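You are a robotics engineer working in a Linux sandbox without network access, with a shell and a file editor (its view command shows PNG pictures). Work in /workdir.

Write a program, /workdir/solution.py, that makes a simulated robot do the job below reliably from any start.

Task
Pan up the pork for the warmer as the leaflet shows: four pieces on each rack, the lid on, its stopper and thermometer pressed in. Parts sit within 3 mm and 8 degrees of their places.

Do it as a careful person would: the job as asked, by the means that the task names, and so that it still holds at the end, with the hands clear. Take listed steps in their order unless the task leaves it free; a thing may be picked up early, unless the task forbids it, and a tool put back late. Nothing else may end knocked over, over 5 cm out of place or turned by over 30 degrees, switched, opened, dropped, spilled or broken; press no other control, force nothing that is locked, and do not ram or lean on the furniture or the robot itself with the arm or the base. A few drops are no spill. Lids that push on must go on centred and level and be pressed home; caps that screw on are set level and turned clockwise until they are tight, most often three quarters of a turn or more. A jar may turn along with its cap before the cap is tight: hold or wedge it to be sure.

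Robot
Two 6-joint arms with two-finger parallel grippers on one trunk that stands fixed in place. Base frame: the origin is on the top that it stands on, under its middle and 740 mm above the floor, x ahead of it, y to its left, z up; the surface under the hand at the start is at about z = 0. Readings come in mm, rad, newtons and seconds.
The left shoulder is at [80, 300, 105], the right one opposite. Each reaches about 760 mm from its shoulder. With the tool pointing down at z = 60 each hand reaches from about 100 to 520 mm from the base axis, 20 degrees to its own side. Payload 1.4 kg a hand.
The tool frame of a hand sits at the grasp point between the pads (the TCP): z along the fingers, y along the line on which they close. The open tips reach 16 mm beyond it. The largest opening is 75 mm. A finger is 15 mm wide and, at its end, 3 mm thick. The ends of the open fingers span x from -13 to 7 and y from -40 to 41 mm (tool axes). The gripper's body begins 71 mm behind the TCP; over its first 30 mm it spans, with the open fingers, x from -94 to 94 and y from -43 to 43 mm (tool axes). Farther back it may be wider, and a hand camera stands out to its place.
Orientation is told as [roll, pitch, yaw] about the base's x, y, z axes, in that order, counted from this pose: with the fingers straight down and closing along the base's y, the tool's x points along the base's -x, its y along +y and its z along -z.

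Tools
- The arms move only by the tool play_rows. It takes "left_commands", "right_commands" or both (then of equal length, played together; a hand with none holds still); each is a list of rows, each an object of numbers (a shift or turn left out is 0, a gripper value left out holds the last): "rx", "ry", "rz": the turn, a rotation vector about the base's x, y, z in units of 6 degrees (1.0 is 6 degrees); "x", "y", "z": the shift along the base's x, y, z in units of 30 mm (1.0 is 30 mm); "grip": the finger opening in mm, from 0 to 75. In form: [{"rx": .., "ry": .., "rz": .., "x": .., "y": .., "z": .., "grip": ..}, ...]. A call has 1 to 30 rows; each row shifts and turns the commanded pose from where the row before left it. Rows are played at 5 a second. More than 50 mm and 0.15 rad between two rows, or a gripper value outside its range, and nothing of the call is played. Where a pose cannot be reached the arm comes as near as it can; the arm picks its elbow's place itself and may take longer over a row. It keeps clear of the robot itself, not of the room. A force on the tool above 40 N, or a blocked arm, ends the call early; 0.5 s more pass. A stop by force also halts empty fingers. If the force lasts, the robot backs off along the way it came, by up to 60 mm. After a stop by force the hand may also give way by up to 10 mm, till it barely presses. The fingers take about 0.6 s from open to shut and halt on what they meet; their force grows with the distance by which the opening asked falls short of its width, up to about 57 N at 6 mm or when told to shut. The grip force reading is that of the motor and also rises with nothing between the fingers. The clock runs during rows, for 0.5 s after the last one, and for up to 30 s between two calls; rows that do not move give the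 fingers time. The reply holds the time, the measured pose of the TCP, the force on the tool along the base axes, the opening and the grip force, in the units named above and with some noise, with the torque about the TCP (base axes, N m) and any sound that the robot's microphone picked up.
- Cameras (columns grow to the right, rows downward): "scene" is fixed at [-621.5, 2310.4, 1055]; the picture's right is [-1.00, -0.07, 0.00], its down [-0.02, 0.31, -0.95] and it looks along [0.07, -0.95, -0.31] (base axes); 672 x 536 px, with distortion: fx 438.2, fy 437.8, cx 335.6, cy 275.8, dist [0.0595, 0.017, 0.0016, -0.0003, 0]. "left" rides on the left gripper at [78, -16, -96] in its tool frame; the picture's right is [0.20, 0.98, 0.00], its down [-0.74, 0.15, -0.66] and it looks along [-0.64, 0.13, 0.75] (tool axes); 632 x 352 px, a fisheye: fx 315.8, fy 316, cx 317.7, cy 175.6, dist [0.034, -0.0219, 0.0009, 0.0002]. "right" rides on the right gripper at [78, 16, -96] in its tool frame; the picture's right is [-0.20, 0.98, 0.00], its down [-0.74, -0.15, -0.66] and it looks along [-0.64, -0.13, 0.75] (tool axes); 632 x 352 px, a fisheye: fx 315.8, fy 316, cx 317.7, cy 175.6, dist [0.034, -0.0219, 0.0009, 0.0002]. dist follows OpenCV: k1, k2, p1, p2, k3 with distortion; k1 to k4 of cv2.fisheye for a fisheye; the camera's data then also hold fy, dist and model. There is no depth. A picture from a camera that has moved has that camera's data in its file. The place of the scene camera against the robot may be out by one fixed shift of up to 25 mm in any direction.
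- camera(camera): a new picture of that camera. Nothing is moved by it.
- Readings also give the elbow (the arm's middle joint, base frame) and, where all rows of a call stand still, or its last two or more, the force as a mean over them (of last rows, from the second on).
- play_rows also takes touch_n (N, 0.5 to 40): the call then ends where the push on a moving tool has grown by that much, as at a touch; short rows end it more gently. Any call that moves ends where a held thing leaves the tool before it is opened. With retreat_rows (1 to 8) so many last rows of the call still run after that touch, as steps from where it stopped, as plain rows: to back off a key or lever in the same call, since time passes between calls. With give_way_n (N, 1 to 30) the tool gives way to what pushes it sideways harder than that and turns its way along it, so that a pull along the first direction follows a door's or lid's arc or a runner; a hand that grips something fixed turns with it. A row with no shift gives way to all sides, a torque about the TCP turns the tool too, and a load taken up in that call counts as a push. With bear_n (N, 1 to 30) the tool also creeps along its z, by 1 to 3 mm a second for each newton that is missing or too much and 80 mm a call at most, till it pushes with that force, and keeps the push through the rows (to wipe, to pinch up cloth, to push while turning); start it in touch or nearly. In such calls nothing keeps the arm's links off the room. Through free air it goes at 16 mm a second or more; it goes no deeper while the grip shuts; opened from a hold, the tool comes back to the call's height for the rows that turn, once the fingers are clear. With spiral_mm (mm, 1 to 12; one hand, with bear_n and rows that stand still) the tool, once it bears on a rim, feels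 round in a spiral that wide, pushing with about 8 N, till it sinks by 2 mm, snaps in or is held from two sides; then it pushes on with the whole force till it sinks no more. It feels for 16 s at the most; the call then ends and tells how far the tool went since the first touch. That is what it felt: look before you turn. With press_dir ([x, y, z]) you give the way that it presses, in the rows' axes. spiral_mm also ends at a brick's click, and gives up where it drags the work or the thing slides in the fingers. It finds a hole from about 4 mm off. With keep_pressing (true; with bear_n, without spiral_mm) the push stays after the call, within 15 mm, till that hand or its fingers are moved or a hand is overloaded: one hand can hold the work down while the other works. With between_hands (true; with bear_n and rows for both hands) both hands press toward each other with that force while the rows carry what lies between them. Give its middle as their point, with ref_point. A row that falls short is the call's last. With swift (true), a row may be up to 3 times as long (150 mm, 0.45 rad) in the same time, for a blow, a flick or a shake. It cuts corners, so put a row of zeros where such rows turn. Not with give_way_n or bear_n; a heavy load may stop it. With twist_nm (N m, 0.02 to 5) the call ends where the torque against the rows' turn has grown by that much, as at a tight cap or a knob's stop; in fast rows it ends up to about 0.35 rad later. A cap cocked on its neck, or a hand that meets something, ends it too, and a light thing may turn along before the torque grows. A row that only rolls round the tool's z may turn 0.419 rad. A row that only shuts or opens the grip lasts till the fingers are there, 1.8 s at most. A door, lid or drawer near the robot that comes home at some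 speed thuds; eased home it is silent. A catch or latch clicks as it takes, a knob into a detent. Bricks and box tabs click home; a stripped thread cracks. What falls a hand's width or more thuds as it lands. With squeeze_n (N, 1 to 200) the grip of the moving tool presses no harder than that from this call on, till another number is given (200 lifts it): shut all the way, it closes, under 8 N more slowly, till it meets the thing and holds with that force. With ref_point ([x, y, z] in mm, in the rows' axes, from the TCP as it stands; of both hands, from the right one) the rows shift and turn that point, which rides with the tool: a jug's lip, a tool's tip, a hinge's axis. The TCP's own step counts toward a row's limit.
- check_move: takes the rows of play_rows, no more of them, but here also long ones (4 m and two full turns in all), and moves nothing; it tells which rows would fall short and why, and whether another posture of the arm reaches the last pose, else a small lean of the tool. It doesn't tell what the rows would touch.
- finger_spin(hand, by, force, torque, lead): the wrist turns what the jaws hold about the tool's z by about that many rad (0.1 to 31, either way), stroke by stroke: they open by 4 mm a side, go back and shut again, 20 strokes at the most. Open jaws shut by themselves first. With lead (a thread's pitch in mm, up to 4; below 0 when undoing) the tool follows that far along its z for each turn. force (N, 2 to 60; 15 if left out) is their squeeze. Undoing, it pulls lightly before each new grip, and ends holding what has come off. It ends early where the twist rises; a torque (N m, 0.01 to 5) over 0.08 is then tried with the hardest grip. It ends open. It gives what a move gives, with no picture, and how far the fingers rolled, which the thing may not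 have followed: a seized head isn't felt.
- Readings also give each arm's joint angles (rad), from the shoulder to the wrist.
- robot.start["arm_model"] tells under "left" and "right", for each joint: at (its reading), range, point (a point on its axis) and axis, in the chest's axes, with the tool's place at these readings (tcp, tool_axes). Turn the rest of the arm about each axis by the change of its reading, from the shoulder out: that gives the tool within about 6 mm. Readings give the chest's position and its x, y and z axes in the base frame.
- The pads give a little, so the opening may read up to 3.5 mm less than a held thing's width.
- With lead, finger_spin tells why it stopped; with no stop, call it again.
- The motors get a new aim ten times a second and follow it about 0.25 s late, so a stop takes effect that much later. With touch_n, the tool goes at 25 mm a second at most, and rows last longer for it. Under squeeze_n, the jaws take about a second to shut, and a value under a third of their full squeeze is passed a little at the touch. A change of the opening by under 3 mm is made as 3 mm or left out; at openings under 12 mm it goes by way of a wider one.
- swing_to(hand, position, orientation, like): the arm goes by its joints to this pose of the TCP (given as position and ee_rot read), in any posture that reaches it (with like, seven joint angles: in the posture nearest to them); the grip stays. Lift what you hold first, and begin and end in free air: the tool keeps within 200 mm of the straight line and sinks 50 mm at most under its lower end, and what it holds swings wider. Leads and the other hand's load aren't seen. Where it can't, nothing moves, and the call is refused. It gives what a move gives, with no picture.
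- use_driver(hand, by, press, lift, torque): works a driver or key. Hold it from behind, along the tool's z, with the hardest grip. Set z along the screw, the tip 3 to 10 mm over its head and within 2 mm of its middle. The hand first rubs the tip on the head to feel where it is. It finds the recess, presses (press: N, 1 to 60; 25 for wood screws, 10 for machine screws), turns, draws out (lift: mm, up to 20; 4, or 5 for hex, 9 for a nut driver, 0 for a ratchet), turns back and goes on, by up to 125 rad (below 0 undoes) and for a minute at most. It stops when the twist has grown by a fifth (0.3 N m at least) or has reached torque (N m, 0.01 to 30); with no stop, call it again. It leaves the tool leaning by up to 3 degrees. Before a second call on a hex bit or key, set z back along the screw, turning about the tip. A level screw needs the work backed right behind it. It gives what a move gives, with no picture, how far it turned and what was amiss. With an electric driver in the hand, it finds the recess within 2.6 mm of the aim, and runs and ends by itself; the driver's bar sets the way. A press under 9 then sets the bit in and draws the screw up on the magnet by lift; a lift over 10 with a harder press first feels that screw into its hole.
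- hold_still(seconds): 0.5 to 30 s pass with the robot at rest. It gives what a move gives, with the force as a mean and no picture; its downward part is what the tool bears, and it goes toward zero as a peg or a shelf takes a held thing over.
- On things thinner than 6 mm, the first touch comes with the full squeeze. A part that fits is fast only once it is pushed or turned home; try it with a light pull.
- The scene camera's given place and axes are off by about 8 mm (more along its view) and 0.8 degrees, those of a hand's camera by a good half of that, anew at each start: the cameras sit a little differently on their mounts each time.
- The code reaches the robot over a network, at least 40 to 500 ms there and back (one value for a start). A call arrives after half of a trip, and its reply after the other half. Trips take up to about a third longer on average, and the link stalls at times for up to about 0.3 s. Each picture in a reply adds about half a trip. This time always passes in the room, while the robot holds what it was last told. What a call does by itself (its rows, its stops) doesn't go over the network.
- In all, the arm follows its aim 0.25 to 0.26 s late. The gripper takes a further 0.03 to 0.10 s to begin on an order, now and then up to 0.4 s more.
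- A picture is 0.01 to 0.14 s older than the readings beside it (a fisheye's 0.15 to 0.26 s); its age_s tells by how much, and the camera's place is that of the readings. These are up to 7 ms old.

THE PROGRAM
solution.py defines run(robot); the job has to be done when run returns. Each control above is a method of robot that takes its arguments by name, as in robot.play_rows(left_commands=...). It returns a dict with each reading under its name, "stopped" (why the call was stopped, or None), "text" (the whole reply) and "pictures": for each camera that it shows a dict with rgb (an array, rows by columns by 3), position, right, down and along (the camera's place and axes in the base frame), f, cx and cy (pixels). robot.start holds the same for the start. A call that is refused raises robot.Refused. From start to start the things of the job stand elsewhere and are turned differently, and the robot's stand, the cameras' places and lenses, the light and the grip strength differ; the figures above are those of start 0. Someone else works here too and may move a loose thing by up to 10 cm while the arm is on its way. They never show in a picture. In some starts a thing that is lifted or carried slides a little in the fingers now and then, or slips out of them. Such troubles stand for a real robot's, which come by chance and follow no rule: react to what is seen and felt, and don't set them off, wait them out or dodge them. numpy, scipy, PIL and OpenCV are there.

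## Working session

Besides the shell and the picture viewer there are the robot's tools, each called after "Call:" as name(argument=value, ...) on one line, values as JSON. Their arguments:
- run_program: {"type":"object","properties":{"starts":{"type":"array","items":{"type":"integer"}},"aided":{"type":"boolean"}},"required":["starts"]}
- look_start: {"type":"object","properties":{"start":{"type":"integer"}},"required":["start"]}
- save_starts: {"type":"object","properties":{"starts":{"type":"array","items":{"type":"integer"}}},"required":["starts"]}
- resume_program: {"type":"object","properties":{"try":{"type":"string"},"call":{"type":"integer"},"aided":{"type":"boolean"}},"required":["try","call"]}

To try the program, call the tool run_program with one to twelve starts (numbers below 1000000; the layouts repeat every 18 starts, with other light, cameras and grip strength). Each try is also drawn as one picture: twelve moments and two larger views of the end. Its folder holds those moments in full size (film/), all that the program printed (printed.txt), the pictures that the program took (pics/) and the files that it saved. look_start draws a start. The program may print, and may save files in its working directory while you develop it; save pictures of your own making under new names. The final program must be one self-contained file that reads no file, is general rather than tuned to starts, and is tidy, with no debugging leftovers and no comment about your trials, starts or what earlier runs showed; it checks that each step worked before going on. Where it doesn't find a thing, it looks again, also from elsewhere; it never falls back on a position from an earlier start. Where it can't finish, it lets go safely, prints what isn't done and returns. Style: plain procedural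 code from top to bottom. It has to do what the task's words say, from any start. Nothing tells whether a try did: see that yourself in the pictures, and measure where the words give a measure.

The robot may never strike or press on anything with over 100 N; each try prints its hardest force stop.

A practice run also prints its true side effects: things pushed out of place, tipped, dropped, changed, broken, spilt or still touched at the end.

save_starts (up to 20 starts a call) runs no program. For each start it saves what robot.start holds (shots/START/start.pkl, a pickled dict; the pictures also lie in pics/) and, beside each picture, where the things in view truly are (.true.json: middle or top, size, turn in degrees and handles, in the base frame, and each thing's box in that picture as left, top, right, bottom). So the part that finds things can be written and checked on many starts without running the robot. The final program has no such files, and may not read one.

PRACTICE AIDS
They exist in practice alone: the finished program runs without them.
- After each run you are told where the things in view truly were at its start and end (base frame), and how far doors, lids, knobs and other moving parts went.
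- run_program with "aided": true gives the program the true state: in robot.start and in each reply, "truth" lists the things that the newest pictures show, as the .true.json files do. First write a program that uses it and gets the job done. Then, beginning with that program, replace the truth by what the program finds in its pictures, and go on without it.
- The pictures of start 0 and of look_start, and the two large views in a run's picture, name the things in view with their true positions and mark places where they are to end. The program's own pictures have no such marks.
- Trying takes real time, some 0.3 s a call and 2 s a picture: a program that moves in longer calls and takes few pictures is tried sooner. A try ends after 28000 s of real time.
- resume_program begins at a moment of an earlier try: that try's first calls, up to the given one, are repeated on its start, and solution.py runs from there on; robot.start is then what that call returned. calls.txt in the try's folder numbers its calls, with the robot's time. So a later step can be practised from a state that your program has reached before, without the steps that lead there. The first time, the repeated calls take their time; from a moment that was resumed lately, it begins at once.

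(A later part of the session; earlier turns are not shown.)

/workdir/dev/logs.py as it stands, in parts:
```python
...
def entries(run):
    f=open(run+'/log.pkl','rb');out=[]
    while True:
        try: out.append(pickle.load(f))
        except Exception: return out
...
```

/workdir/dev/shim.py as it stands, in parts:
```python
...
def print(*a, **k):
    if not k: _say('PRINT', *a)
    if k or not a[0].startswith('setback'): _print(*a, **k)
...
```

```bash
cd /workdir; for d in runs/01[4-7]_start*; do awk -v d=$d '/PLAN/{n++; p=$0} /TEXT.*held thing left/{print d, "lift",n, substr(p,1,120), $1,$2}' $d/dev.txt; done; for d in runs/01[4-7]_start*; do grep -E "FOLLOW.*True" $d/dev.txt | awk -v d=$d '{print d, substr($0,1,110)}'; done | awk '{s=$0; gsub(/.*True \[/,"",s); gsub(/\].*/,"",s); split(s,a," "); if (a[1]^2+a[2]^2>400) print}' | head -60
```

```text
runs/014_start22 lift 46 [600 1215s] PLAN left stopper 15 [315. 337. 138.] -> [314. 337. 126.]  cost 2.2 lean 29 tilt -1 cpu 156 [638 1282s]
runs/014_start31 lift 7 [101 207s] PLAN left low rack 2 [257. 184.   2.] -> [277. 178.   4.]  cost 0.1 lean 8 tilt -0 cpu 56 [131 250s]
runs/015_start21 lift 4 [153 287s] PLAN tip right [ 125. -115.    8.] cost 4.2 lean 36 tilt 34 [163 308s]
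runs/015_start23 lift 8 [314 606s] PLAN tip left [143.  28.   8.] cost 3.3 lean 36 tilt -35 [322 627s]
runs/015_start27 lift 9 [329 584s] PLAN tip left [352. 190.   8.] cost 3.7 lean 41 tilt -40 [337 598s]
runs/015_start34 lift 3 [114 262s] PLAN tip left [239.  12.  26.] cost 3.3 lean 36 tilt -30 [124 284s]
runs/016_start52 lift 1 [44 106s] PLAN left low rack 2 [184. 634.   0.] -> [285. 252.   4.]  cost 0.2 lean 0 tilt -0 true 0 cpu 43 [56 125s]
runs/017_start48 lift 4 [127 275s] PLAN left stopper 15 [ 97. -42.  -1.] -> [261. 191. 126.]  cost 1.5 lean 20 tilt 0 true 0 cpu 241 [137 292s]
runs/014_start22 [647 1299s]   FOLLOW stopper 15 True [-34.5  24.9 140.8] err [-3.9 -0.8  3.1] yaw 0.0 tilt 1/2
runs/014_start31 [47 119s]   FOLLOW low rack 2 True [-22.6  -6.6   0.2] err [ 0.6 14.9 -0.5] yaw 0.8 tilt 0/0
runs/014_start31 [101 207s]   FOLLOW low rack 2 True [-20.    3.5   0. ] err [ 2.   2.8 -2.4] yaw -0.0 tilt 0/0
runs/015_start19 [192 374s]   FOLLOW pork 7 True [16.5 19.7 -8. ] err [ 4.1  1.9 -0. ] yaw 2.0 tilt 0/0
runs/015_start19 [235 450s]   FOLLOW pork 12 True [-17.5  11.2  -8.1] err [ 0.8 -3.5 -0.1] yaw 3.5 tilt 0/0
runs/015_start19 [265 515s]   FOLLOW pork 12 True [ 24.1 -16.4  -8.3] err [ 3.1 -4.3 -0.3] yaw 2.6 tilt 0/0
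runs/015_start19 [306 596s]   FOLLOW pork 10 True [ 5.1 23.3 -8.1] err [-0.1 -1.6 -0.1] yaw -0.6 tilt 0/0
runs/015_start19 [407 786s]   FOLLOW pork 11 True [24.5  5.7 -8.3] err [ 1.4  2.8 -0.3] yaw 0.1 tilt 0/0
runs/015_start20 [75 188s]   FOLLOW pork 11 True [ 20.4 -13.5  -8.3] err [ 1.4  0.1 -0.3] yaw -1.1 tilt 0/0
runs/015_start20 [102 252s]   FOLLOW pork 11 True [11.6 23.9 -8.4] err [ 0.5 -0.2 -0.4] yaw -1.2 tilt 0/0
runs/015_start20 [131 306s]   FOLLOW pork 11 True [ 1.4 28.6 -8.2] err [-0.   2.7 -0.2] yaw -2.9 tilt 0/0
runs/015_start20 [172 385s]   FOLLOW pork 14 True [-0.9 25.6 -8.3] err [ 0.8  0.  -0.3] yaw 0.4 tilt 0/0
runs/015_start20 [291 647s]   FOLLOW pork 9 True [-14.5  18.9  -8.1] err [ 4.8  0.8 -0.1] yaw 1.6 tilt 0/0
runs/015_start21 [83 172s]   FOLLOW pork 11 True [18.5 12.3 -7.8] err [-1.6  0.1  0.2] yaw -1.1 tilt 0/0
runs/015_start21 [112 222s]   FOLLOW pork 11 True [-0.3 26.8 -7.8] err [-2.   0.8  0.2] yaw -0.5 tilt 0/0
runs/015_start21 [141 269s]   FOLLOW pork 11 True [12.8 21.1 -6.1] err [-0.9  2.8  1.7] yaw -1.3 tilt 8/0
runs/015_start21 [168 314s]   FOLLOW pork 8 True [ 47.8 -51.4  -0.4] err [-0.7  0.2 -2.4] yaw 0.2 tilt 0/88
runs/015_start21 [416 766s]   FOLLOW pork 10 True [-1.7 20.7 -8.4] err [-0.9  1.2 -0.4] yaw -1.4 tilt 0/0
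runs/015_start23 [82 183s]   FOLLOW pork 8 True [16.7 21.3 -8.1] err [ 1.9 -0.8 -0.1] yaw -1.6 tilt 0/0
runs/015_start23 [109 230s]   FOLLOW pork 8 True [19.9 16.3 -8.1] err [ 1.3  1.3 -0.1] yaw -1.6 tilt 0/0
runs/015_start23 [262 505s]   FOLLOW pork 12 True [ 6.1 26.1 -7.8] err [0.5 3.7 0.2] yaw 1.0 tilt 0/0
runs/015_start24 [273 510s]   FOLLOW pork 7 True [ 0.7 31.4 -8. ] err [-4.9 -2.8  0. ] yaw 0.4 tilt 0/0
runs/015_start24 [438 800s]   FOLLOW pork 8 True [10.8 25.8 -8.2] err [-1.7 -1.7 -0.2] yaw -0.9 tilt 0/0
runs/015_start25 [92 200s]   FOLLOW pork 11 True [ -8.  -21.   -8.2] err [ 1.7 -0.8 -0.2] yaw 0.3 tilt 0/0
runs/015_start25 [119 244s]   FOLLOW pork 11 True [ 19.6 -15.2  -8. ] err [-0.2 -1.4 -0. ] yaw 3.5 tilt 0/0
runs/015_start25 [145 293s]   FOLLOW pork 11 True [25.6 16.5 -6.4] err [-1.8 -1.2  0.9] yaw 3.6 tilt 16/0
runs/015_start25 [291 565s]   FOLLOW pork 10 True [-3.8 26.1 -8.5] err [-4.3  2.3 -0.5] yaw -1.4 tilt 0/0
runs/015_start25 [318 617s]   FOLLOW pork 10 True [-22.6 -12.8  -8.3] err [ 2.8  2.4 -0.3] yaw 0.0 tilt 0/0
runs/015_start25 [344 668s]   FOLLOW pork 10 True [ 8.  24.9 -8.4] err [ 2.9 -1.4 -0.4] yaw -1.4 tilt 0/0
runs/015_start25 [381 728s]   FOLLOW pork 8 True [ 7.1 24.  -7.8] err [-6.   1.8  0.2] yaw 0.8 tilt 0/0
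runs/015_start25 [409 771s]   FOLLOW pork 8 True [25.5  2.9 -8.1] err [ 1.4  3.9 -0.1] yaw -1.5 tilt 0/0
runs/015_start26 [354 721s]   FOLLOW pork 9 True [ 1.1 25.8 -7.9] err [1.6 0.6 0.1] yaw 0.5 tilt 0/0
runs/015_start27 [77 163s]   FOLLOW pork 12 True [ -5.5 -24.8  -7.6] err [-0.5 -1.1  0.4] yaw -1.2 tilt 0/0
runs/015_start27 [107 211s]   FOLLOW pork 12 True [  1.  -27.8  -7.5] err [-2.3 -0.7  0.5] yaw 1.9 tilt 0/0
runs/015_start27 [139 265s]   FOLLOW stopper 15 True [28.2 36.6  1. ] err [ 0.2 -1.9  4.7] yaw 0.0 tilt 2/105
runs/015_start27 [139 265s]   FOLLOW pork 12 True [21.2 15.6 -7.6] err [-3.2  0.5  0.4] yaw 0.9 tilt 0/0
runs/015_start27 [179 329s]   FOLLOW pork 8 True [27.4  0.9 -8.3] err [-0.8 -0.4 -0.3] yaw -1.3 tilt 0/0
runs/015_start27 [210 378s]   FOLLOW pork 8 True [ 3.9 20.8 -8.3] err [ 0.4 -0.2 -0.3] yaw -0.7 tilt 0/0
runs/015_start27 [386 680s]   FOLLOW pork 11 True [10.6 23.  -8.2] err [ 3.8  1.3 -0.2] yaw -1.1 tilt 0/0
runs/015_start27 [411 719s]   FOLLOW pork 11 True [ 17.1 -18.3  -8.1] err [ 6.  -1.2 -0.1] yaw -0.1 tilt 0/0
runs/015_start27 [437 762s]   FOLLOW pork 11 True [ 23.3 -14.4  -8. ] err [ 4.4 -2.7 -0. ] yaw 0.8 tilt 0/0
runs/015_start28 [95 224s]   FOLLOW pork 11 True [28.   8.1 -8.2] err [ 0.3  1.  -0.2] yaw 0.2 tilt 0/0
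runs/015_start28 [119 269s]   FOLLOW pork 11 True [10.8 25.6 -8.2] err [-0.5 -2.2 -0.2] yaw -1.1 tilt 0/0
runs/015_start28 [147 323s]   FOLLOW pork 11 True [27.7  1.3 -8.2] err [-1.7 -2.6 -0.2] yaw -2.4 tilt 0/0
runs/015_start28 [305 639s]   FOLLOW pork 9 True [25.9  7.  -8. ] err [0.4 0.3 0. ] yaw -1.0 tilt 0/0
runs/015_start28 [357 742s]   FOLLOW pork 9 True [21.1 13.2 -7.6] err [-2.4  0.8  0.4] yaw -0.0 tilt 0/0
runs/015_start30 [374 734s]   FOLLOW pork 11 True [ 23.2 -14.5 -10.1] err [-5.3  1.2 -3.9] yaw 3.6 tilt 25/0
runs/015_start30 [408 798s]   FOLLOW pork 11 True [ -6.8 -19.5  -8. ] err [-2.4 -3.4  0. ] yaw 0.7 tilt 0/0
runs/015_start32 [79 188s]   FOLLOW pork 13 True [22.4 11.9 -7.7] err [ 1.1 -1.4  0.3] yaw -0.1 tilt 0/0
runs/015_start32 [168 376s]   FOLLOW pork 10 True [25.3 11.  -8.5] err [ 2.3 -6.2 -0.5] yaw -0.1 tilt 0/0
runs/015_start32 [222 474s]   FOLLOW pork 10 True [21.1 20.  -8.1] err [-0.2  2.1 -1.3] yaw -3.0 tilt 19/0
runs/015_start32 [264 561s]   FOLLOW pork 11 True [21.7  2.7 -7.8] err [-1.8  3.6  0.2] yaw 0.8 tilt 0/0
runs/015_start34 [78 185s]   FOLLOW pork 13 True [-17.  -12.6  -7.8] err [-1.8  0.5  0.2] yaw -1.0 tilt 0/0
runs/015_start34 [193 435s]   FOLLOW pork 8 True [ 9.2 29.5 -8.3] err [-0.8 -4.  -0.3] yaw 1.8 tilt 0/0
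runs/015_start34 [226 499s]   FOLLOW pork 8 True [-19.6 -15.3  -7.9] err [-0.1 -3.1  0.1] yaw 1.5 tilt 0/0
runs/015_start34 [268 604s]   FOLLOW pork 7 True [ 0.9 21.  -7.9] err [-4.7 -0.7  0.1] yaw -0.4 tilt 0/0
runs/015_start34 [293 654s]   FOLLOW pork 7 True [ 2.5 28.6 -7.8] err [2.1 1.7 0.2] yaw -0.8 tilt 0/0
runs/016_start37 [331 542s]   FOLLOW pork 14 True [-20.9 -10.2  -7.8] err [ 2.4 -0.5  0.2] yaw 0.8 tilt 0/0
runs/016_start41 [207 391s]   FOLLOW lid 4 True [ 56.7 -26.   -0.1] err [-0.8  1.9 -1. ] yaw 0.6 tilt 0/0
runs/016_start42 [389 676s]   FOLLOW pork 12 True [22.6 -0.6 -8.1] err [-2.4  0.7 -0.1] yaw 1.9 tilt 0/0
```

```bash
cd /workdir; grep -hE "HOP thermo|HOLE|PRESS" runs/017_start*/dev.txt | sed 's/\[ */[/g; s/  */ /g' | cut -c1-420; grep -hE "PRESS|missed" runs/016_start*/dev.txt | cut -c1-150
```

```text
[143 268s] HOLE stopper calls 7 h 6.2
[147 273s] PRESS True calls 4 from z 131.6 moved [-1.2 -1.6 -5.3]
[180 322s] HOP thermometer 4 lean 28 | above h 25.9 xy [-3.2 -1.5] F None true (26.0, 0) @175 | down h 20.8 xy [-4.7 -2.9] F None true (21.0, 3) @177 | more h 18.5 xy [1.5 -6.1] F None true (19.0, 8) @179
[189 329s] HOP thermometer 3 lean 37 | above h 24.3 xy [-0. 3.] F None true (25.0, 3) @184 | down h 19.7 xy [5.3 1.8] F None true (21.0, 2) @186 | more h 19.2 xy [9.6 0.4] F None true (20.0, 4) @188
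[199 337s] HOP thermometer 2 lean 36 | above h 25.9 xy [0.2 -1.9] F None true (25.0, 8) @194 | down h 12.3 xy [5.2 -3.6] F None true (12.0, 6) @196 | more h 6.1 xy [6. -3.7] F None true (6.0, 6) @198
[213 351s] HOP thermometer 1 lean 35 | above h 31.7 xy [3.6 3.2] F None true (30.0, 7) @208 | down h 22.9 xy [4.9 1.7] F None true (22.0, 6) @210 | more h 10.3 xy [6.6 1.3] F None true (9.0, 6) @212
[220 359s] HOLE thermometer calls 6 h 10.9
[228 369s] PRESS False calls 8 from z 123.1 moved [0.9 -0.9 -1.5]
[259 408s] HOP thermometer 4 lean 36 | above h 25.5 xy [-1.3 4. ] F None true (26.0, 2) @254 | down h 22.8 xy [-0. 3.6] F None true (25.0, 2) @256 | more h 8.3 xy [7. 2.9] F None true (10.0, 2) @258
[269 416s] HOP thermometer 3 lean 36 | above h 25.4 xy [2.9 -1.8] F None true (26.0, 3) @264 | down h 19.8 xy [10.3 -2.7] F None true (21.0, 2) @266 | more h 19.2 xy [14.7 -3.1] F None true (21.0, 3) @268
[278 423s] HOP thermometer 2 lean 35 | above h 24.8 xy [1.4 0.2] F None true (24.0, 4) @273 | down h 9.9 xy [4.2 3.3] F None true (10.0, 3) @275 | more h 8.3 xy [5.2 2.8] F None true (9.0, 3) @277
[287 430s] HOP thermometer 1 lean 36 | above h 25.6 xy [-1. -1.5] F None true (26.0, 4) @282 | down h 22.8 xy [6.4 -1.7] F None true (25.0, 2) @284 | more h 18.4 xy [12.9 -2.7] F None true (21.0, 3) @286
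[292 436s] HOLE thermometer calls 4 h 10.9
[300 446s] PRESS False calls 8 from z 122.8 moved [1.9 1. -2.4]
[327 480s] HOP thermometer 4 lean 40 | above h 24.4 xy [-2.8 3.8] F None true (26.0, 1) @322 | down h 10.3 xy [-3.6 3.3] F None true (12.0, 1) @324 | more h 8.4 xy [1.3 3.6] F None true (10.0, 1) @326
[336 487s] HOP thermometer 3 lean 40 | above h 26.1 xy [-0. -2.4] F None true (28.0, 1) @331 | down h 18.9 xy [7.9 -3. ] F None true (21.0, 3) @333 | more h 18.6 xy [15.7 -3.3] F None true (20.0, 5) @335
[346 496s] HOP thermometer 2 lean 40 | above h 25.2 xy [-0.4 2.2] F None true (27.0, 2) @341 | down h 14.8 xy [3.4 2.5] F None true (16.0, 1) @343 | more h 7.9 xy [3.1 2.5] F None true (10.0, 1) @345
[355 503s] HOP thermometer 1 lean 41 | above h 25.2 xy [-0.5 -0.9] F None true (28.0, 2) @350 | down h 18.9 xy [8.2 0.6] F None true (22.0, 2) @352 | more h 17.5 xy [16. -0.1] F None true (20.0, 5) @354
[444 614s] HOP thermometer 4 lean 40 | above h 25.1 xy [3.5 1.5] F None true (26.0, 5) @439 | down h 19.6 xy [14. -0.2] F None true (22.0, 3) @441 | more h 19.5 xy [14.9 -0.5] F None true (22.0, 4) @443
[457 626s] HOP thermometer 3 lean 41 | above h 24.3 xy [-1.9 1.9] F None true (26.0, 5) @452 | down h 19.9 xy [7.2 -0.4] F None true (22.0, 3) @454 | more h 18.8 xy [13. -1.] F None true (22.0, 3) @456
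[470 637s] HOP thermometer 2 lean 41 | above h 25.3 xy [-1.4 0.2] F None true (26.0, 5) @465 | down h 19.9 xy [5. -0.4] F None true (22.0, 3) @467 | more h 19.0 xy [13.5 -1.2] F None true (22.0, 3) @469
[480 646s] HOP thermometer 1 lean 41 | above h 24.2 xy [-0.1 -1.3] F None true (25.0, 5) @475 | down h 20.2 xy [9.6 -3.7] F None true (22.0, 3) @477 | more h 19.6 xy [11.5 -3.9] F None true (22.0, 3) @479
[118 214s] HOLE stopper calls 4 h 6.0
[120 217s] PRESS True calls 2 from z 130.8 moved [-1.2 1.2 -6. ]
[164 282s] HOP thermometer 4 lean 24 | above h 25.9 xy [-1.6 -4.5] F None true (25.0, 1) @159 | down h 22.1 xy [-1.4 -4. ] F None true (22.0, 2) @161 | more h 22.2 xy [-1.2 -3.3] F None true (21.0, 3) @163
[178 296s] HOP thermometer 3 lean 24 | above h 25.5 xy [2.1 0.7] F None true (26.0, 0) @173 | down h 7.9 xy [1.5 -0.2] F None true (9.0, 1) @175 | more h 7.6 xy [1.6 0.1] F None true (8.0, 2) @177
[192 311s] HOP thermometer 2 lean 24 | above h 25.1 xy [2.2 -2.1] F None true (26.0, 1) @187 | down h 8.2 xy [2. -0.1] F None true (9.0, 1) @189 | more h 5.8 xy [2.1 -0. ] F None true (7.0, 2) @191
[204 323s] HOP thermometer 1 lean 24 | above h 26.0 xy [-1.1 -1.1] F None true (26.0, 1) @199 | down h 8.0 xy [-0.3 0.6] F None true (9.0, 1) @201 | more h 7.3 xy [-0. 0.9] F None true (8.0, 1) @203
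[206 325s] HOLE thermometer calls 1 h 13.6
[210 330s] PRESS True calls 4 from z 124.8 moved [-0.6 0.1 -13.5]
[277 568s] HOLE stopper calls 9 h 5.1
[282 574s] PRESS True calls 5 from z 131.6 moved [-1.8 -1.3 -5.1]
[684 1138s] PRESS False calls 5 from z 130.7 moved [ 0.7 -0.6 -0.7]
[768 1270s] PRESS True calls 6 from z 129.7 moved [-0.4  0.2 -5.5]
[798 1314s] PRESS True calls 4 from z 119.3 moved [ 0.1 -0.3 -7.3]
[583 954s] PRESS True calls 5 from z 131.6 moved [-1.6  0.  -6.9]
[613 1003s] PRESS True calls 4 from z 119.3 moved [ 0.2  0.3 -7.4]
[545 1016s] PRESS True calls 6 from z 131.4 moved [-0.7 -0.5 -6.3]
[587 1094s] PRESS True calls 5 from z 123.8 moved [ -0.3  -1.1 -14.3]
[616 1090s] PRESS True calls 6 from z 130.1 moved [-1.2 -0.9 -4.9]
[643 1136s] PRESS True calls 4 from z 122.1 moved [ 0.4 -0.2 -8.5]
[836 1466s] PRESS True calls 6 from z 127.6 moved [-0.1  0.5 -2.4]
[869 1516s] PRESS True calls 4 from z 118.9 moved [-0.8 -0.6 -7.4]
[763 1259s] PRESS False calls 7 from z 134.5 moved [1.5 6.5 2.5]
[787 1297s] PRESS True calls 5 from z 126.6 moved [ 0.9 -0.1 -1.8]
[834 1386s] PRESS True calls 4 from z 120.6 moved [-0.8 -0.6 -9.6]
[688 1280s] PRESS True calls 6 from z 128.9 moved [-0.5  0.6 -3.5]
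[719 1333s] PRINT setback: the thermometer missed its hole
[731 1350s] PRINT setback: the thermometer missed its hole
[743 1367s] PRINT setback: the thermometer missed its hole
[659 1105s] PRESS True calls 5 from z 127.9 moved [-2.3  0.8 -3.2]
[689 1153s] PRINT setback: the thermometer missed its hole
[704 1175s] PRESS True calls 6 from z 124.1 moved [ -1.3   2.2 -13.5]
[847 1363s] PRESS True calls 5 from z 126.3 moved [ 0.1 -0.8 -1.2]
[876 1412s] PRESS True calls 4 from z 119.0 moved [-0.9  0.1 -7.4]
```

```bash
cd /workdir; sed -n '/^\[213 /,/^\[305 /p' runs/017_start37/dev.txt | sed 's/\[ */[/g; s/  */ /g' | cut -c1-220; cat dev/logs.py | head -40; python3 - <<'E'
import sys; sys.path.insert(0,'dev')
from logs import *
import numpy as np
for n,name,a,d in entries('runs/017_start37'):
    if 219<=n<=229 or 291<=n<=301:
        h='left' if 'left_commands' in a else 'right'
        c=a.get(h+'_commands')
        print(n,name,h,c and np.round([sum(r[k] for r in c)*30 for k in 'xyz'],1),d.get(h+'_position'),d.get(h+'_wrist_force'),d.get('text','').split('\n')[0][:80])
E
```

```text
[213 351s] HOP thermometer 1 lean 35 | above h 31.7 xy [3.6 3.2] F None true (30.0, 7) @208 | down h 22.9 xy [4.9 1.7] F None true (22.0, 6) @210 | more h 10.3 xy [6.6 1.3] F None true (9.0, 6) @212
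[214 351s] held False [0. 0. 0.] [0. 0. 0.] err [3.6 -3.1 -0.7] yaw -0.0 tilt 1/10
[214 351s] look tal:0.3/0.67/1 lid!:0.5/0.01/9 sto:0.8/0.58/27 | None
[219 357s] settle 5 [-1.7 1.2 -0.2] [0.1 1. -0.1] 0.2 deg [-0.5, 1.4, -4.0]
[220 359s] HOLE thermometer calls 6 h 10.9
[228 369s] PRESS False calls 8 from z 123.1 moved [0.9 -0.9 -1.5]
[229 370s] grip (58,) 58.2 0.0
[232 373s] look tal:0.4/0.71/3 lid!:0.4/0.00/11 sto:0.7/0.75/17 the:1.0/0.85/24 | thermometer True err [4.7 -6.5 -4.8] yaw -0.0 tilt 3/6
[232 373s] PLACED thermometer [9.5 7.2 2.9] TRUE off [6.5 -4.3] z [121.0, 165.0] yaw -31 tilt 6
[234 378s] look tal:0.7/0.75/2 lid!:0.3/0.50/34 the:1.0/0.74/7 | thermometer True err [3.1 -5. -3.3] yaw -0.0 tilt 2/6
[234 378s] INSPECT thermometer 16 err [4.7 -6.5 -4.8] yaw -0.0 tilt 3/6 => err [3.1 -5. -3.3] yaw -0.0 tilt 2/6 [7.4 8.8 2.1] TRUE off [6.5 -3.1] z [121.0, 165.0] yaw -31 tilt 6
[234 378s] PLAN left thermometer 16 [322. 324. 121.] -> [316. 321. 112.] cost 2.2 lean 34 tilt 1 true 6 cpu 95
[236 383s] look tal:0.5/0.66/1 lid!:0.5/0.04/3 sto:0.7/0.71/6 the:1.0/0.80/6 | thermometer True err [3. -5.1 -2.5] yaw -0.0 tilt 3/6
[239 387s] look tal:0.3/0.63/1 lid!:0.4/0.08/12 sto:0.7/0.80/2 the:1.0/0.62/6 | None
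[241 389s] settle 2 [-0.7 0.4 -0.7] [0.5 0.3 -0.3] 0.4 deg [0.3, 0.2, -0.8]
[242 391s] grip (0, 200) 40.2 50.5
[246 395s] held False [0. 0. 0.] [0. 0. 0.] err [2.4 -3.7 -1.7] yaw -0.0 tilt 0/2
[246 395s] FOLLOW lid 4 False [0. 0. 0.] err [-8.3 0.5 -3.1] yaw 1.1 tilt 0/1
[246 395s] look tal:0.4/0.65/1 lid!:0.5/0.05/7 sto:0.8/0.81/6 | lid False err [-8.3 0.5 -3.1] yaw 1.1 tilt 0/1
[246 395s] settle 0 [1.2 -0.4 0.6] [1.2 -0.4 0.6] 0.4 deg None
[248 397s] held False [0. 0. 0.] [0. 0. 0.] err [2.2 -5. -1.7] yaw -0.0 tilt 0/2
[248 397s] look tal:0.4/0.70/1 lid!:0.5/0.07/10 sto:0.8/0.86/0 | None
[251 401s] settle 3 [-0.6 -1. 0.3] [-0.2 0.3 -0.6] 0.3 deg [0.0, 0.3, -0.2]
[253 403s] settle 2 [1.4 -3.3 -0.6] [0.2 0.4 0.5] 0.2 deg [-0.2, 0.5, -0.1]
[259 408s] HOP thermometer 4 lean 36 | above h 25.5 xy [-1.3 4. ] F None true (26.0, 2) @254 | down h 22.8 xy [-0. 3.6] F None true (25.0, 2) @256 | more h 8.3 xy [7. 2.9] F None true (10.0, 2) @258
[260 408s] held False [0. 0. 0.] [0. 0. 0.] err [2. -5.8 -1. ] yaw -0.0 tilt 0/2
[260 408s] look tal:0.4/0.64/1 lid!:0.5/0.31/43 sto:0.8/0.84/3 | None
[263 411s] settle 3 [-2.9 6.3 -0.2] [0.6 -0.2 0.4] 0.3 deg [0.7, 0.0, -0.8]
[269 416s] HOP thermometer 3 lean 36 | above h 25.4 xy [2.9 -1.8] F None true (26.0, 3) @264 | down h 19.8 xy [10.3 -2.7] F None true (21.0, 2) @266 | more h 19.2 xy [14.7 -3.1] F None true (21.0, 3) @268
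[270 416s] held False [0. 0. 0.] [0. 0. 0.] err [2.2 -5.1 -2.3] yaw -0.0 tilt 0/4
[270 416s] look tal!:0.4/0.44/10 lid!:0.5/0.07/26 sto:0.8/0.86/5 | None
[272 418s] settle 2 [2.2 -3. 1.1] [-0.4 0. -0.1] 0.5 deg [0.6, -0.9, -1.3]
[278 423s] HOP thermometer 2 lean 35 | above h 24.8 xy [1.4 0.2] F None true (24.0, 4) @273 | down h 9.9 xy [4.2 3.3] F None true (10.0, 3) @275 | more h 8.3 xy [5.2 2.8] F None true (9.0, 3) @277
[279 423s] held False [0. 0. 0.] [0. 0. 0.] err [2.6 -5.6 -2.3] yaw -0.0 tilt 0/4
[279 423s] look tal:0.4/0.63/1 lid!:0.5/0.33/39 sto:0.8/0.86/5 | None
[281 426s] settle 2 [1.9 4.1 -3.1] [-0.5 -0.6 0.6] 0.1 deg [-0.9, 0.4, -0.5]
[287 430s] HOP thermometer 1 lean 36 | above h 25.6 xy [-1. -1.5] F None true (26.0, 4) @282 | down h 22.8 xy [6.4 -1.7] F None true (25.0, 2) @284 | more h 18.4 xy [12.9 -2.7] F None true (21.0, 3) @286
[288 430s] held False [0. 0. 0.] [0. 0. 0.] err [2.9 -5.4 -2.8] yaw -0.0 tilt 1/5
[288 430s] look tal:0.4/0.61/9 lid!:0.5/0.27/43 sto:0.8/0.84/2 | None
[291 434s] settle 3 [2. -2.6 1.1] [-0.2 0.1 0.3] 0.3 deg [0.1, -0.9, -0.4]
[292 436s] HOLE thermometer calls 4 h 10.9
[300 446s] PRESS False calls 8 from z 122.8 moved [1.9 1. -2.4]
[301 447s] grip (58,) 58.2 0.1
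[304 450s] look tal:0.6/0.65/2 lid!:0.4/0.13/12 sto:0.8/0.77/3 the:1.0/0.89/14 | thermometer True err [4.9 -7.5 -4.9] yaw -0.0 tilt 0/1
[304 450s] PLACED thermometer [3.8 6.3 0.4] TRUE off [7.5 3.8] z [122.0, 162.0] yaw -21 tilt 1
[306 455s] look tal:0.5/0.75/3 lid!:0.3/0.23/37 the:1.0/0.60/9 | thermometer True err [2.4 -5.4 -2.7] yaw -0.0 tilt 1/1
[306 455s] INSPECT thermometer 16 err [4.9 -7.5 -4.9] yaw -0.0 tilt 0/1 => err [2.4 -5.4 -2.7] yaw -0.0 tilt 1/1 [3.9 8.5 0.9] TRUE off [7.5 4. ] z [122.0, 162.0] yaw -21 tilt 1
[306 455s] PLAN left thermometer 16 [316. 324. 120.] -> [317. 321. 112.] cost 1.8 lean 40 tilt 1 true 6 cpu 98
[308 460s] look tal:0.6/0.63/1 lid!:0.4/0.25/14 sto:0.8/0.68/12 the:1.0/0.89/1 | thermometer True err [2.6 -5.3 -2.2] yaw -0.0 tilt 1/1
[311 464s] look tal:0.4/0.55/1 lid!:0.4/0.24/14 sto:0.7/0.87/1 the!:0.9/0.20/3 | None
[311 464s] settle 0 [0.5 -0.2 0.1] [0.5 -0.2 0.1] 0.2 deg None
[312 465s] grip (0, 200) 40.0 50.8
[316 469s] held False [0. 0. 0.] [0. 0. 0.] err [2.3 -4.7 -2.5] yaw -0.0 tilt 0/1
[316 469s] FOLLOW lid 4 False [0. 0. 0.] err [-7.5 -5.3 -4.1] yaw -3.0 tilt 0/1
[316 469s] look tal:0.4/0.67/1 lid!:0.5/0.37/26 sto:0.8/0.85/1 lid!:0.5/0.37/13 | lid False err [-7.5 -5.3 -4.1] yaw -3.0 tilt 0/1
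[316 469s] settle 0 [-1.1 0.5 0.7] [-1.1 0.5 0.7] 0.3 deg None
[318 471s] held False [0. 0. 0.] [0. 0. 0.] err [2.8 -4.5 -2.1] yaw -0.0 tilt 0/1
[318 471s] look tal:0.4/0.64/0 lid!:0.5/0.33/35 sto:0.7/0.86/1 | None
[318 471s] settle 0 [-0. -0.2 0. ] [-0. -0.2 0. ] 0.2 deg None
[321 475s] settle 3 [2.5 -3.3 0. ] [-0.4 0.6 -0.6] 0.3 deg [0.0, -0.3, -0.9]
[327 480s] HOP thermometer 4 lean 40 | above h 24.4 xy [-2.8 3.8] F None true (26.0, 1) @322 | down h 10.3 xy [-3.6 3.3] F None true (12.0, 1) @324 | more h 8.4 xy [1.3 3.6] F None true (10.0, 1) @326
[328 480s] held False [0. 0. 0.] [0. 0. 0.] err [3.4 -4.9 -1.4] yaw -0.0 tilt 1/1
[328 480s] look tal:0.4/0.63/2 lid!:0.4/0.19/21 sto:0.8/0.77/6 | None
[330 482s] settle 2 [-3.1 6.1 -2.2] [-0.3 0.4 1.2] 0.3 deg [1.3, 0.6, -0.3]
[336 487s] HOP thermometer 3 lean 40 | above h 26.1 xy [-0. -2.4] F None true (28.0, 1) @331 | down h 18.9 xy [7.9 -3. ] F None true (21.0, 3) @333 | more h 18.6 xy [15.7 -3.3] F None true (20.0, 5) @335
[337 487s] held False [0. 0. 0.] [0. 0. 0.] err [2.8 -4.4 -3.1] yaw -0.0 tilt 1/1
[337 487s] look tal:0.4/0.65/3 lid!:0.5/0.24/15 sto:0.7/0.85/1 | None
[340 491s] settle 3 [0.3 -8.2 0.3] [-0.8 0.2 0.2] 0.4 deg [0.4, 0.1, 0.3]
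[346 496s] HOP thermometer 2 lean 40 | above h 25.2 xy [-0.4 2.2] F None true (27.0, 2) @341 | down h 14.8 xy [3.4 2.5] F None true (16.0, 1) @343 | more h 7.9 xy [3.1 2.5] F None true (10.0, 1) @345
[347 496s] held False [0. 0. 0.] [0. 0. 0.] err [3.3 -5.1 -2.2] yaw -0.0 tilt 1/2
[347 496s] look tal:0.4/0.60/10 lid!:0.4/0.26/31 sto:0.8/0.80/8 | None
[349 498s] settle 2 [-1.8 3.8 -2.8] [-0.7 -0. 0.2] 0.3 deg [-0.4, 1.1, -0.6]
[355 503s] HOP thermometer 1 lean 41 | above h 25.2 xy [-0.5 -0.9] F None true (28.0, 2) @350 | down h 18.9 xy [8.2 0.6] F None true (22.0, 2) @352 | more h 17.5 xy [16. -0.1] F None true (20.0, 5) @354
[356 503s] held False [0. 0. 0.] [0. 0. 0.] err [2. -4.1 -4.3] yaw -0.0 tilt 1/1
[356 503s] look tal:0.4/0.65/7 lid!:0.5/0.31/28 sto:0.7/0.86/1 | None
[359 506s] settle 3 [2.4 -2.1 3. ] [-0.2 0. 0. ] 0.2 deg [-0.3, -0.8, 1.7]
[364 513s] settle 3 [0.7 0.6 -0.1] [-0.4 0.3 0.1] 0.3 deg [-0.9, 0.4, 0.3]
[370 521s] settle 4 [4.2 -1.6 -1. ] [-0.6 0.7 -0. ] 0.3 deg [0.9, -0.9, -0.2]
[377 530s] settle 5 [0.4 -3.1 -1. ] [0.2 0.9 0.4] 0.4 deg [0.1, 0.3, -0.8]
[382 537s] settle 3 [2. 2.8 -0.5] [-0.5 -0.6 0.2] 0.2 deg [-0.4, -0.7, -0.3]
[386 542s] settle 2 [1.3 -5.4 -0.2] [0.2 0.1 0.2] 0.1 deg [0.0, -0.1, 0.0]
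[390 548s] settle 2 [-3.8 0.9 -0.1] [-0.5 0.2 -0. ] 0.5 deg [-0.2, -0.2, -0.7]
[396 556s] settle 4 [6.8 -2.9 -0.9] [-0.1 0.6 -0.1] 0.2 deg [0.3, -0.5, 0.3]
[403 564s] settle 5 [1.5 4.4 -1.3] [0.3 -0.8 0.4] 0.2 deg [1.0, 0.2, -0.2]
[406 569s] settle 1 [-1.1 -7.1 -0.8] [-0. 0.3 0.1] 0.2 deg [1.0, -0.5, -1.1]
[411 575s] settle 3 [6.3 1.9 0.9] [-0.4 0.6 -0.1] 0.3 deg [-0.6, -1.1, 0.1]
[416 582s] settle 3 [-4.6 -0.2 -1.5] [0.2 -0.6 -0.6] 0.5 deg [0.1, -0.2, -1.0]
[420 588s] settle 2 [4.5 -6.9 -0.7] [-0.3 0.7 0.3] 0.4 deg [-0.3, -0.3, -0.6]
[424 593s] settle 2 [3. 6. 0.8] [0.2 -0.1 -0.3] 0.2 deg [0.3, -0.1, 0.2]
[426 596s] PRINT setback: the thermometer missed its hole
[430 600s] held False [0. 0. 0.] [0. 0. 0.] err [4. -4.7 -2.6] yaw -0.0 tilt 0/5
[430 600s] FOLLOW lid 4 False [0. 0. 0.] err [-9.6 -8.3 -5.1] yaw -7.0 tilt 0/2
[430 600s] look tal:0.3/0.59/0 lid!:0.5/0.16/28 sto:0.5/0.88/4 lid!:0.5/0.39/24 | lid False err [-9.6 -8.3 -5.1] yaw -7.0 tilt 0/2
[430 600s] settle 0 [-0.9 -0.4 -0.5] [-0.9 -0.4 -0.5] 0.3 deg None
[432 602s] held False [0. 0. 0.] [0. 0. 0.] err [3.4 -6.1 -3. ] yaw -0.0 tilt 0/5
[432 602s] look tal:0.3/0.58/3 lid!:0.5/0.04/2 sto:0.5/0.88/0 | None
[434 604s] settle 2 [0.2 -0.2 1.2] [0.2 0.2 -0.1] 0.2 deg [0.0, -0.4, -0.4]
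[438 609s] settle 4 [-3.6 -1.1 -0.1] [-0.1 -0. 0.1] 0.5 deg [0.4, 0.6, 0.5]
[444 614s] HOP thermometer 4 lean 40 | above h 25.1 xy [3.5 1.5] F None true (26.0, 5) @439 | down h 19.6 xy [14. -0.2] F None true (22.0, 3) @441 | more h 19.5 xy [14.9 -0.5] F None true (22.0, 4) @443
[445 614s] held False [0. 0. 0.] [0. 0. 0.] err [4.3 -5.1 -2.5] yaw -0.0 tilt 0/4
[445 614s] look tal:0.3/0.60/0 lid!:0.5/0.08/6 sto:0.5/0.94/2 | None
[451 621s] settle 6 [5.5 -2.7 -0.6] [0.2 -0.4 -0.7] 0.3 deg [-0.6, -0.2, -0.1]
[457 626s] HOP thermometer 3 lean 41 | above h 24.3 xy [-1.9 1.9] F None true (26.0, 5) @452 | down h 19.9 xy [7.2 -0.4] F None true (22.0, 3) @454 | more h 18.8 xy [13. -1.] F None true (22.0, 3) @456
[458 626s] held False [0. 0. 0.] [0. 0. 0.] err [4.6 -5.1 -2.5] yaw -0.0 tilt 1/4
[458 626s] look tal:0.3/0.64/2 lid!:0.5/0.07/6 sto:0.5/0.95/1 | None
[464 633s] settle 6 [1.8 -2.2 -1.2] [0.2 -0.6 0.3] 0.4 deg [-0.3, -0.7, -0.5]
[470 637s] HOP thermometer 2 lean 41 | above h 25.3 xy [-1.4 0.2] F None true (26.0, 5) @465 | down h 19.9 xy [5. -0.4] F None true (22.0, 3) @467 | more h 19.0 xy [13.5 -1.2] F None true (22.0, 3) @469
[471 637s] held False [0. 0. 0.] [0. 0. 0.] err [3.7 -5.8 -3. ] yaw -0.0 tilt 1/4
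[471 637s] look tal:0.3/0.60/1 lid!:0.5/0.04/8 sto:0.5/0.95/1 | None
[474 641s] settle 3 [-0.5 0.7 -2.1] [-0.5 -0.5 -0.8] 0.4 deg [1.0, -0.1, -1.6]
[480 646s] HOP thermometer 1 lean 41 | above h 24.2 xy [-0.1 -1.3] F None true (25.0, 5) @475 | down h 20.2 xy [9.6 -3.7] F None true (22.0, 3) @477 | more h 19.6 xy [11.5 -3.9] F None true (22.0, 3) @479
[481 646s] held False [0. 0. 0.] [0. 0. 0.] err [4.4 -5.6 -2.1] yaw -0.0 tilt 1/5
[481 646s] look tal:0.2/0.65/1 lid!:0.5/0.17/30 sto:0.5/0.94/1 | None
[482 647s] settle 1 [1. -4.5 0.1] [0.2 0.1 0.5] 0.6 deg [-0.7, 0.1, -0.4]
[487 654s] settle 3 [-1.1 0.9 -0.3] [-0.4 0.5 0.6] 0.4 deg [0.9, 1.1, -0.5]
[492 660s] settle 3 [2.4 -0.1 -0.3] [0.2 -0.3 0.1] 0.2 deg [0.0, -0.2, -0.1]
[496 666s] settle 2 [-2.8 -2.8 0.2] [0. -0.1 0.2] 0.3 deg [-0.4, -0.5, 0.3]
[501 672s] settle 3 [-0.1 3.5 -0.1] [-0.1 -0.4 0.7] 0.3 deg [-0.1, 1.2, 0.1]
[504 677s] settle 1 [2.6 -6. 0.7] [-0.1 -0.6 0.3] 0.3 deg [0.2, -0.3, -0.5]
[509 683s] settle 3 [-4. -0.2 -0.2] [0.4 -0. 0.7] 0.4 deg [0.2, 0.1, -0.3]
[516 692s] settle 5 [6.9 -3.3 0.1] [-0.5 0.4 0.3] 0.1 deg [-0.3, 0.5, 0.0]
[521 699s] settle 3 [-1.5 2. -1. ] [-0.4 0.5 -0.1] 0.4 deg [-0.2, -0.3, -0.1]
[523 701s] CAP
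[523 701s] END real 2162 s, cpu 102 s
import pickle,glob,numpy as np,cv2,os,json
np.set_printoptions(precision=2,suppress=True,linewidth=200)
def entries(run):
    f=open(run+'/log.pkl','rb');out=[]
    while True:
        try: out.append(pickle.load(f))
        except Exception: return out
def shots(run):
    """camera shots of a logged run: dicts with hand, joints, opening, rgb, truth"""
    out=[];L=entries(run);files=pics(run);k=0
    for n,name,args,d in L:
        if 'left_position' in d: prev=d
        if name=='camera':
            h=args['camera']
            if h=='scene': continue
            out.append(dict(hand=h,joints=np.delete(prev[h+'_joint angles'],2),opening=prev[h+'_grip_width'],rgb=cv2.imread(files[k])[...,::-1].copy(),truth=d.get('truth',[]),n=n,file=files[k],prev=prev));k+=1
    return out
def truth(run):
    """union of all true things seen early in the run"""
    T=[]
    for n,name,args,d in entries(run):
        for t in d.get('truth',[]):
            if not any(t['name']==u['name'] and (t['name']!='pork piece' or np.hypot(*(np.array(t['centre'][:2])-u['centre'][:2]))<25) for u in T): T.append(t)
    return T
def grid(ims,cols,out='v/a.jpg',q=92):
    H=max(i.shape[0] for i in ims);W=max(i.shape[1] for i in ims)
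    ims=[cv2.copyMakeBorder(i,0,H-i.shape[0],0,W-i.shape[1],0) for i in ims]
    while len(ims)%cols: ims.append(np.zeros_like(ims[0]))
    cv2.imwrite(out,np.vstack([np.hstack(ims[i:i+cols]) for i in range(0,len(ims),cols)]),[1,q])
def pics(run): return sorted((f for f in glob.glob(run+'/pics/*t.png') if '/000_' not in f),key=lambda f:int(os.path.basename(f).split('_')[0]))
219 play_rows left [-0.5 -1.4  0.1] [310.4, 331.5, 183.5] [-0.5, 1.4, -4.0] clock: 357.0
220 play_rows left [ -0.3  -0.9 -24. ] [315.0, 334.2, 169.7] [1.3, 1.5, -1.1] clock: 358.9
221 play_rows left [ -8.5   0.1 -10.3] [314.7, 334.2, 168.9] [-0.1, 2.8, 5.5] clock: 360.1
222 play_rows left [-9.  -0.  -9.6] [314.2, 335.1, 166.9] [-0.6, 2.1, 5.5] clock: 361.2
223 play_rows left [-9.4 -0.1 -9. ] [313.4, 334.7, 166.2] [-2.0, 2.5, 11.5] clock: 362.4
224 play_rows left [-9.8 -0.3 -8.3] [312.5, 335.1, 165.3] [-0.6, 1.3, 13.9] clock: 363.6
225 play_rows left [-10.1  -0.4  -7.6] [312.3, 335.7, 162.5] [0.6, 2.5, 17.2] clock: 364.7
226 play_rows left [-10.4  -0.5  -6.9] [311.0, 335.7, 160.4] [-1.1, 1.2, 20.1] clock: 365.9
227 play_rows left [-5.3 -0.3 -3.2] [310.7, 335.7, 160.0] [0.2, 2.8, 22.3] clock: 366.9
228 play_rows left [62.5  1.3 54.9] [315.7, 333.5, 168.1] [0.7, 0.7, -0.6] clock: 369.0
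229 play_rows left [0. 0. 0.] [316.0, 330.2, 168.6] [-0.8, -0.3, 0.8] clock: 370.1
291 play_rows left [ 1.2  0.9 -0.1] [308.7, 331.1, 183.0] [0.1, -0.9, -0.4] clock: 433.9
292 play_rows left [ -0.1   0.1 -24.3] [309.1, 333.3, 168.5] [-2.9, 0.1, 8.4] clock: 435.9
293 play_rows left [ -9.4  -0.5 -10.7] [308.1, 334.2, 167.9] [-2.2, 0.3, 10.6] clock: 437.1
294 play_rows left [ -9.9  -0.6 -10. ] [308.5, 334.5, 165.6] [-2.6, -0.1, 11.7] clock: 438.2
295 play_rows left [-10.3  -0.7  -9.2] [308.4, 335.1, 163.3] [-2.4, -0.5, 14.8] clock: 439.4
296 play_rows left [-10.7  -0.9  -8.4] [306.9, 334.9, 161.9] [-3.0, 0.3, 18.7] clock: 440.5
297 play_rows left [-11.   -1.   -7.6] [305.5, 334.7, 159.3] [-1.8, 0.8, 19.7] clock: 441.7
298 play_rows left [-11.3  -1.   -6.8] [305.2, 335.6, 158.1] [-1.5, 0.4, 23.0] clock: 442.9
299 play_rows left [-5.7 -0.6 -3.1] [305.1, 335.2, 157.6] [-1.5, 0.0, 26.0] clock: 444.0
300 play_rows left [68.3  5.2 55.9] [310.5, 332.9, 166.0] [0.1, 0.0, 1.3] clock: 446.2
301 play_rows left [0. 0. 0.] [309.5, 332.5, 162.7] [0.2, -0.3, 0.2] clock: 447.1
```

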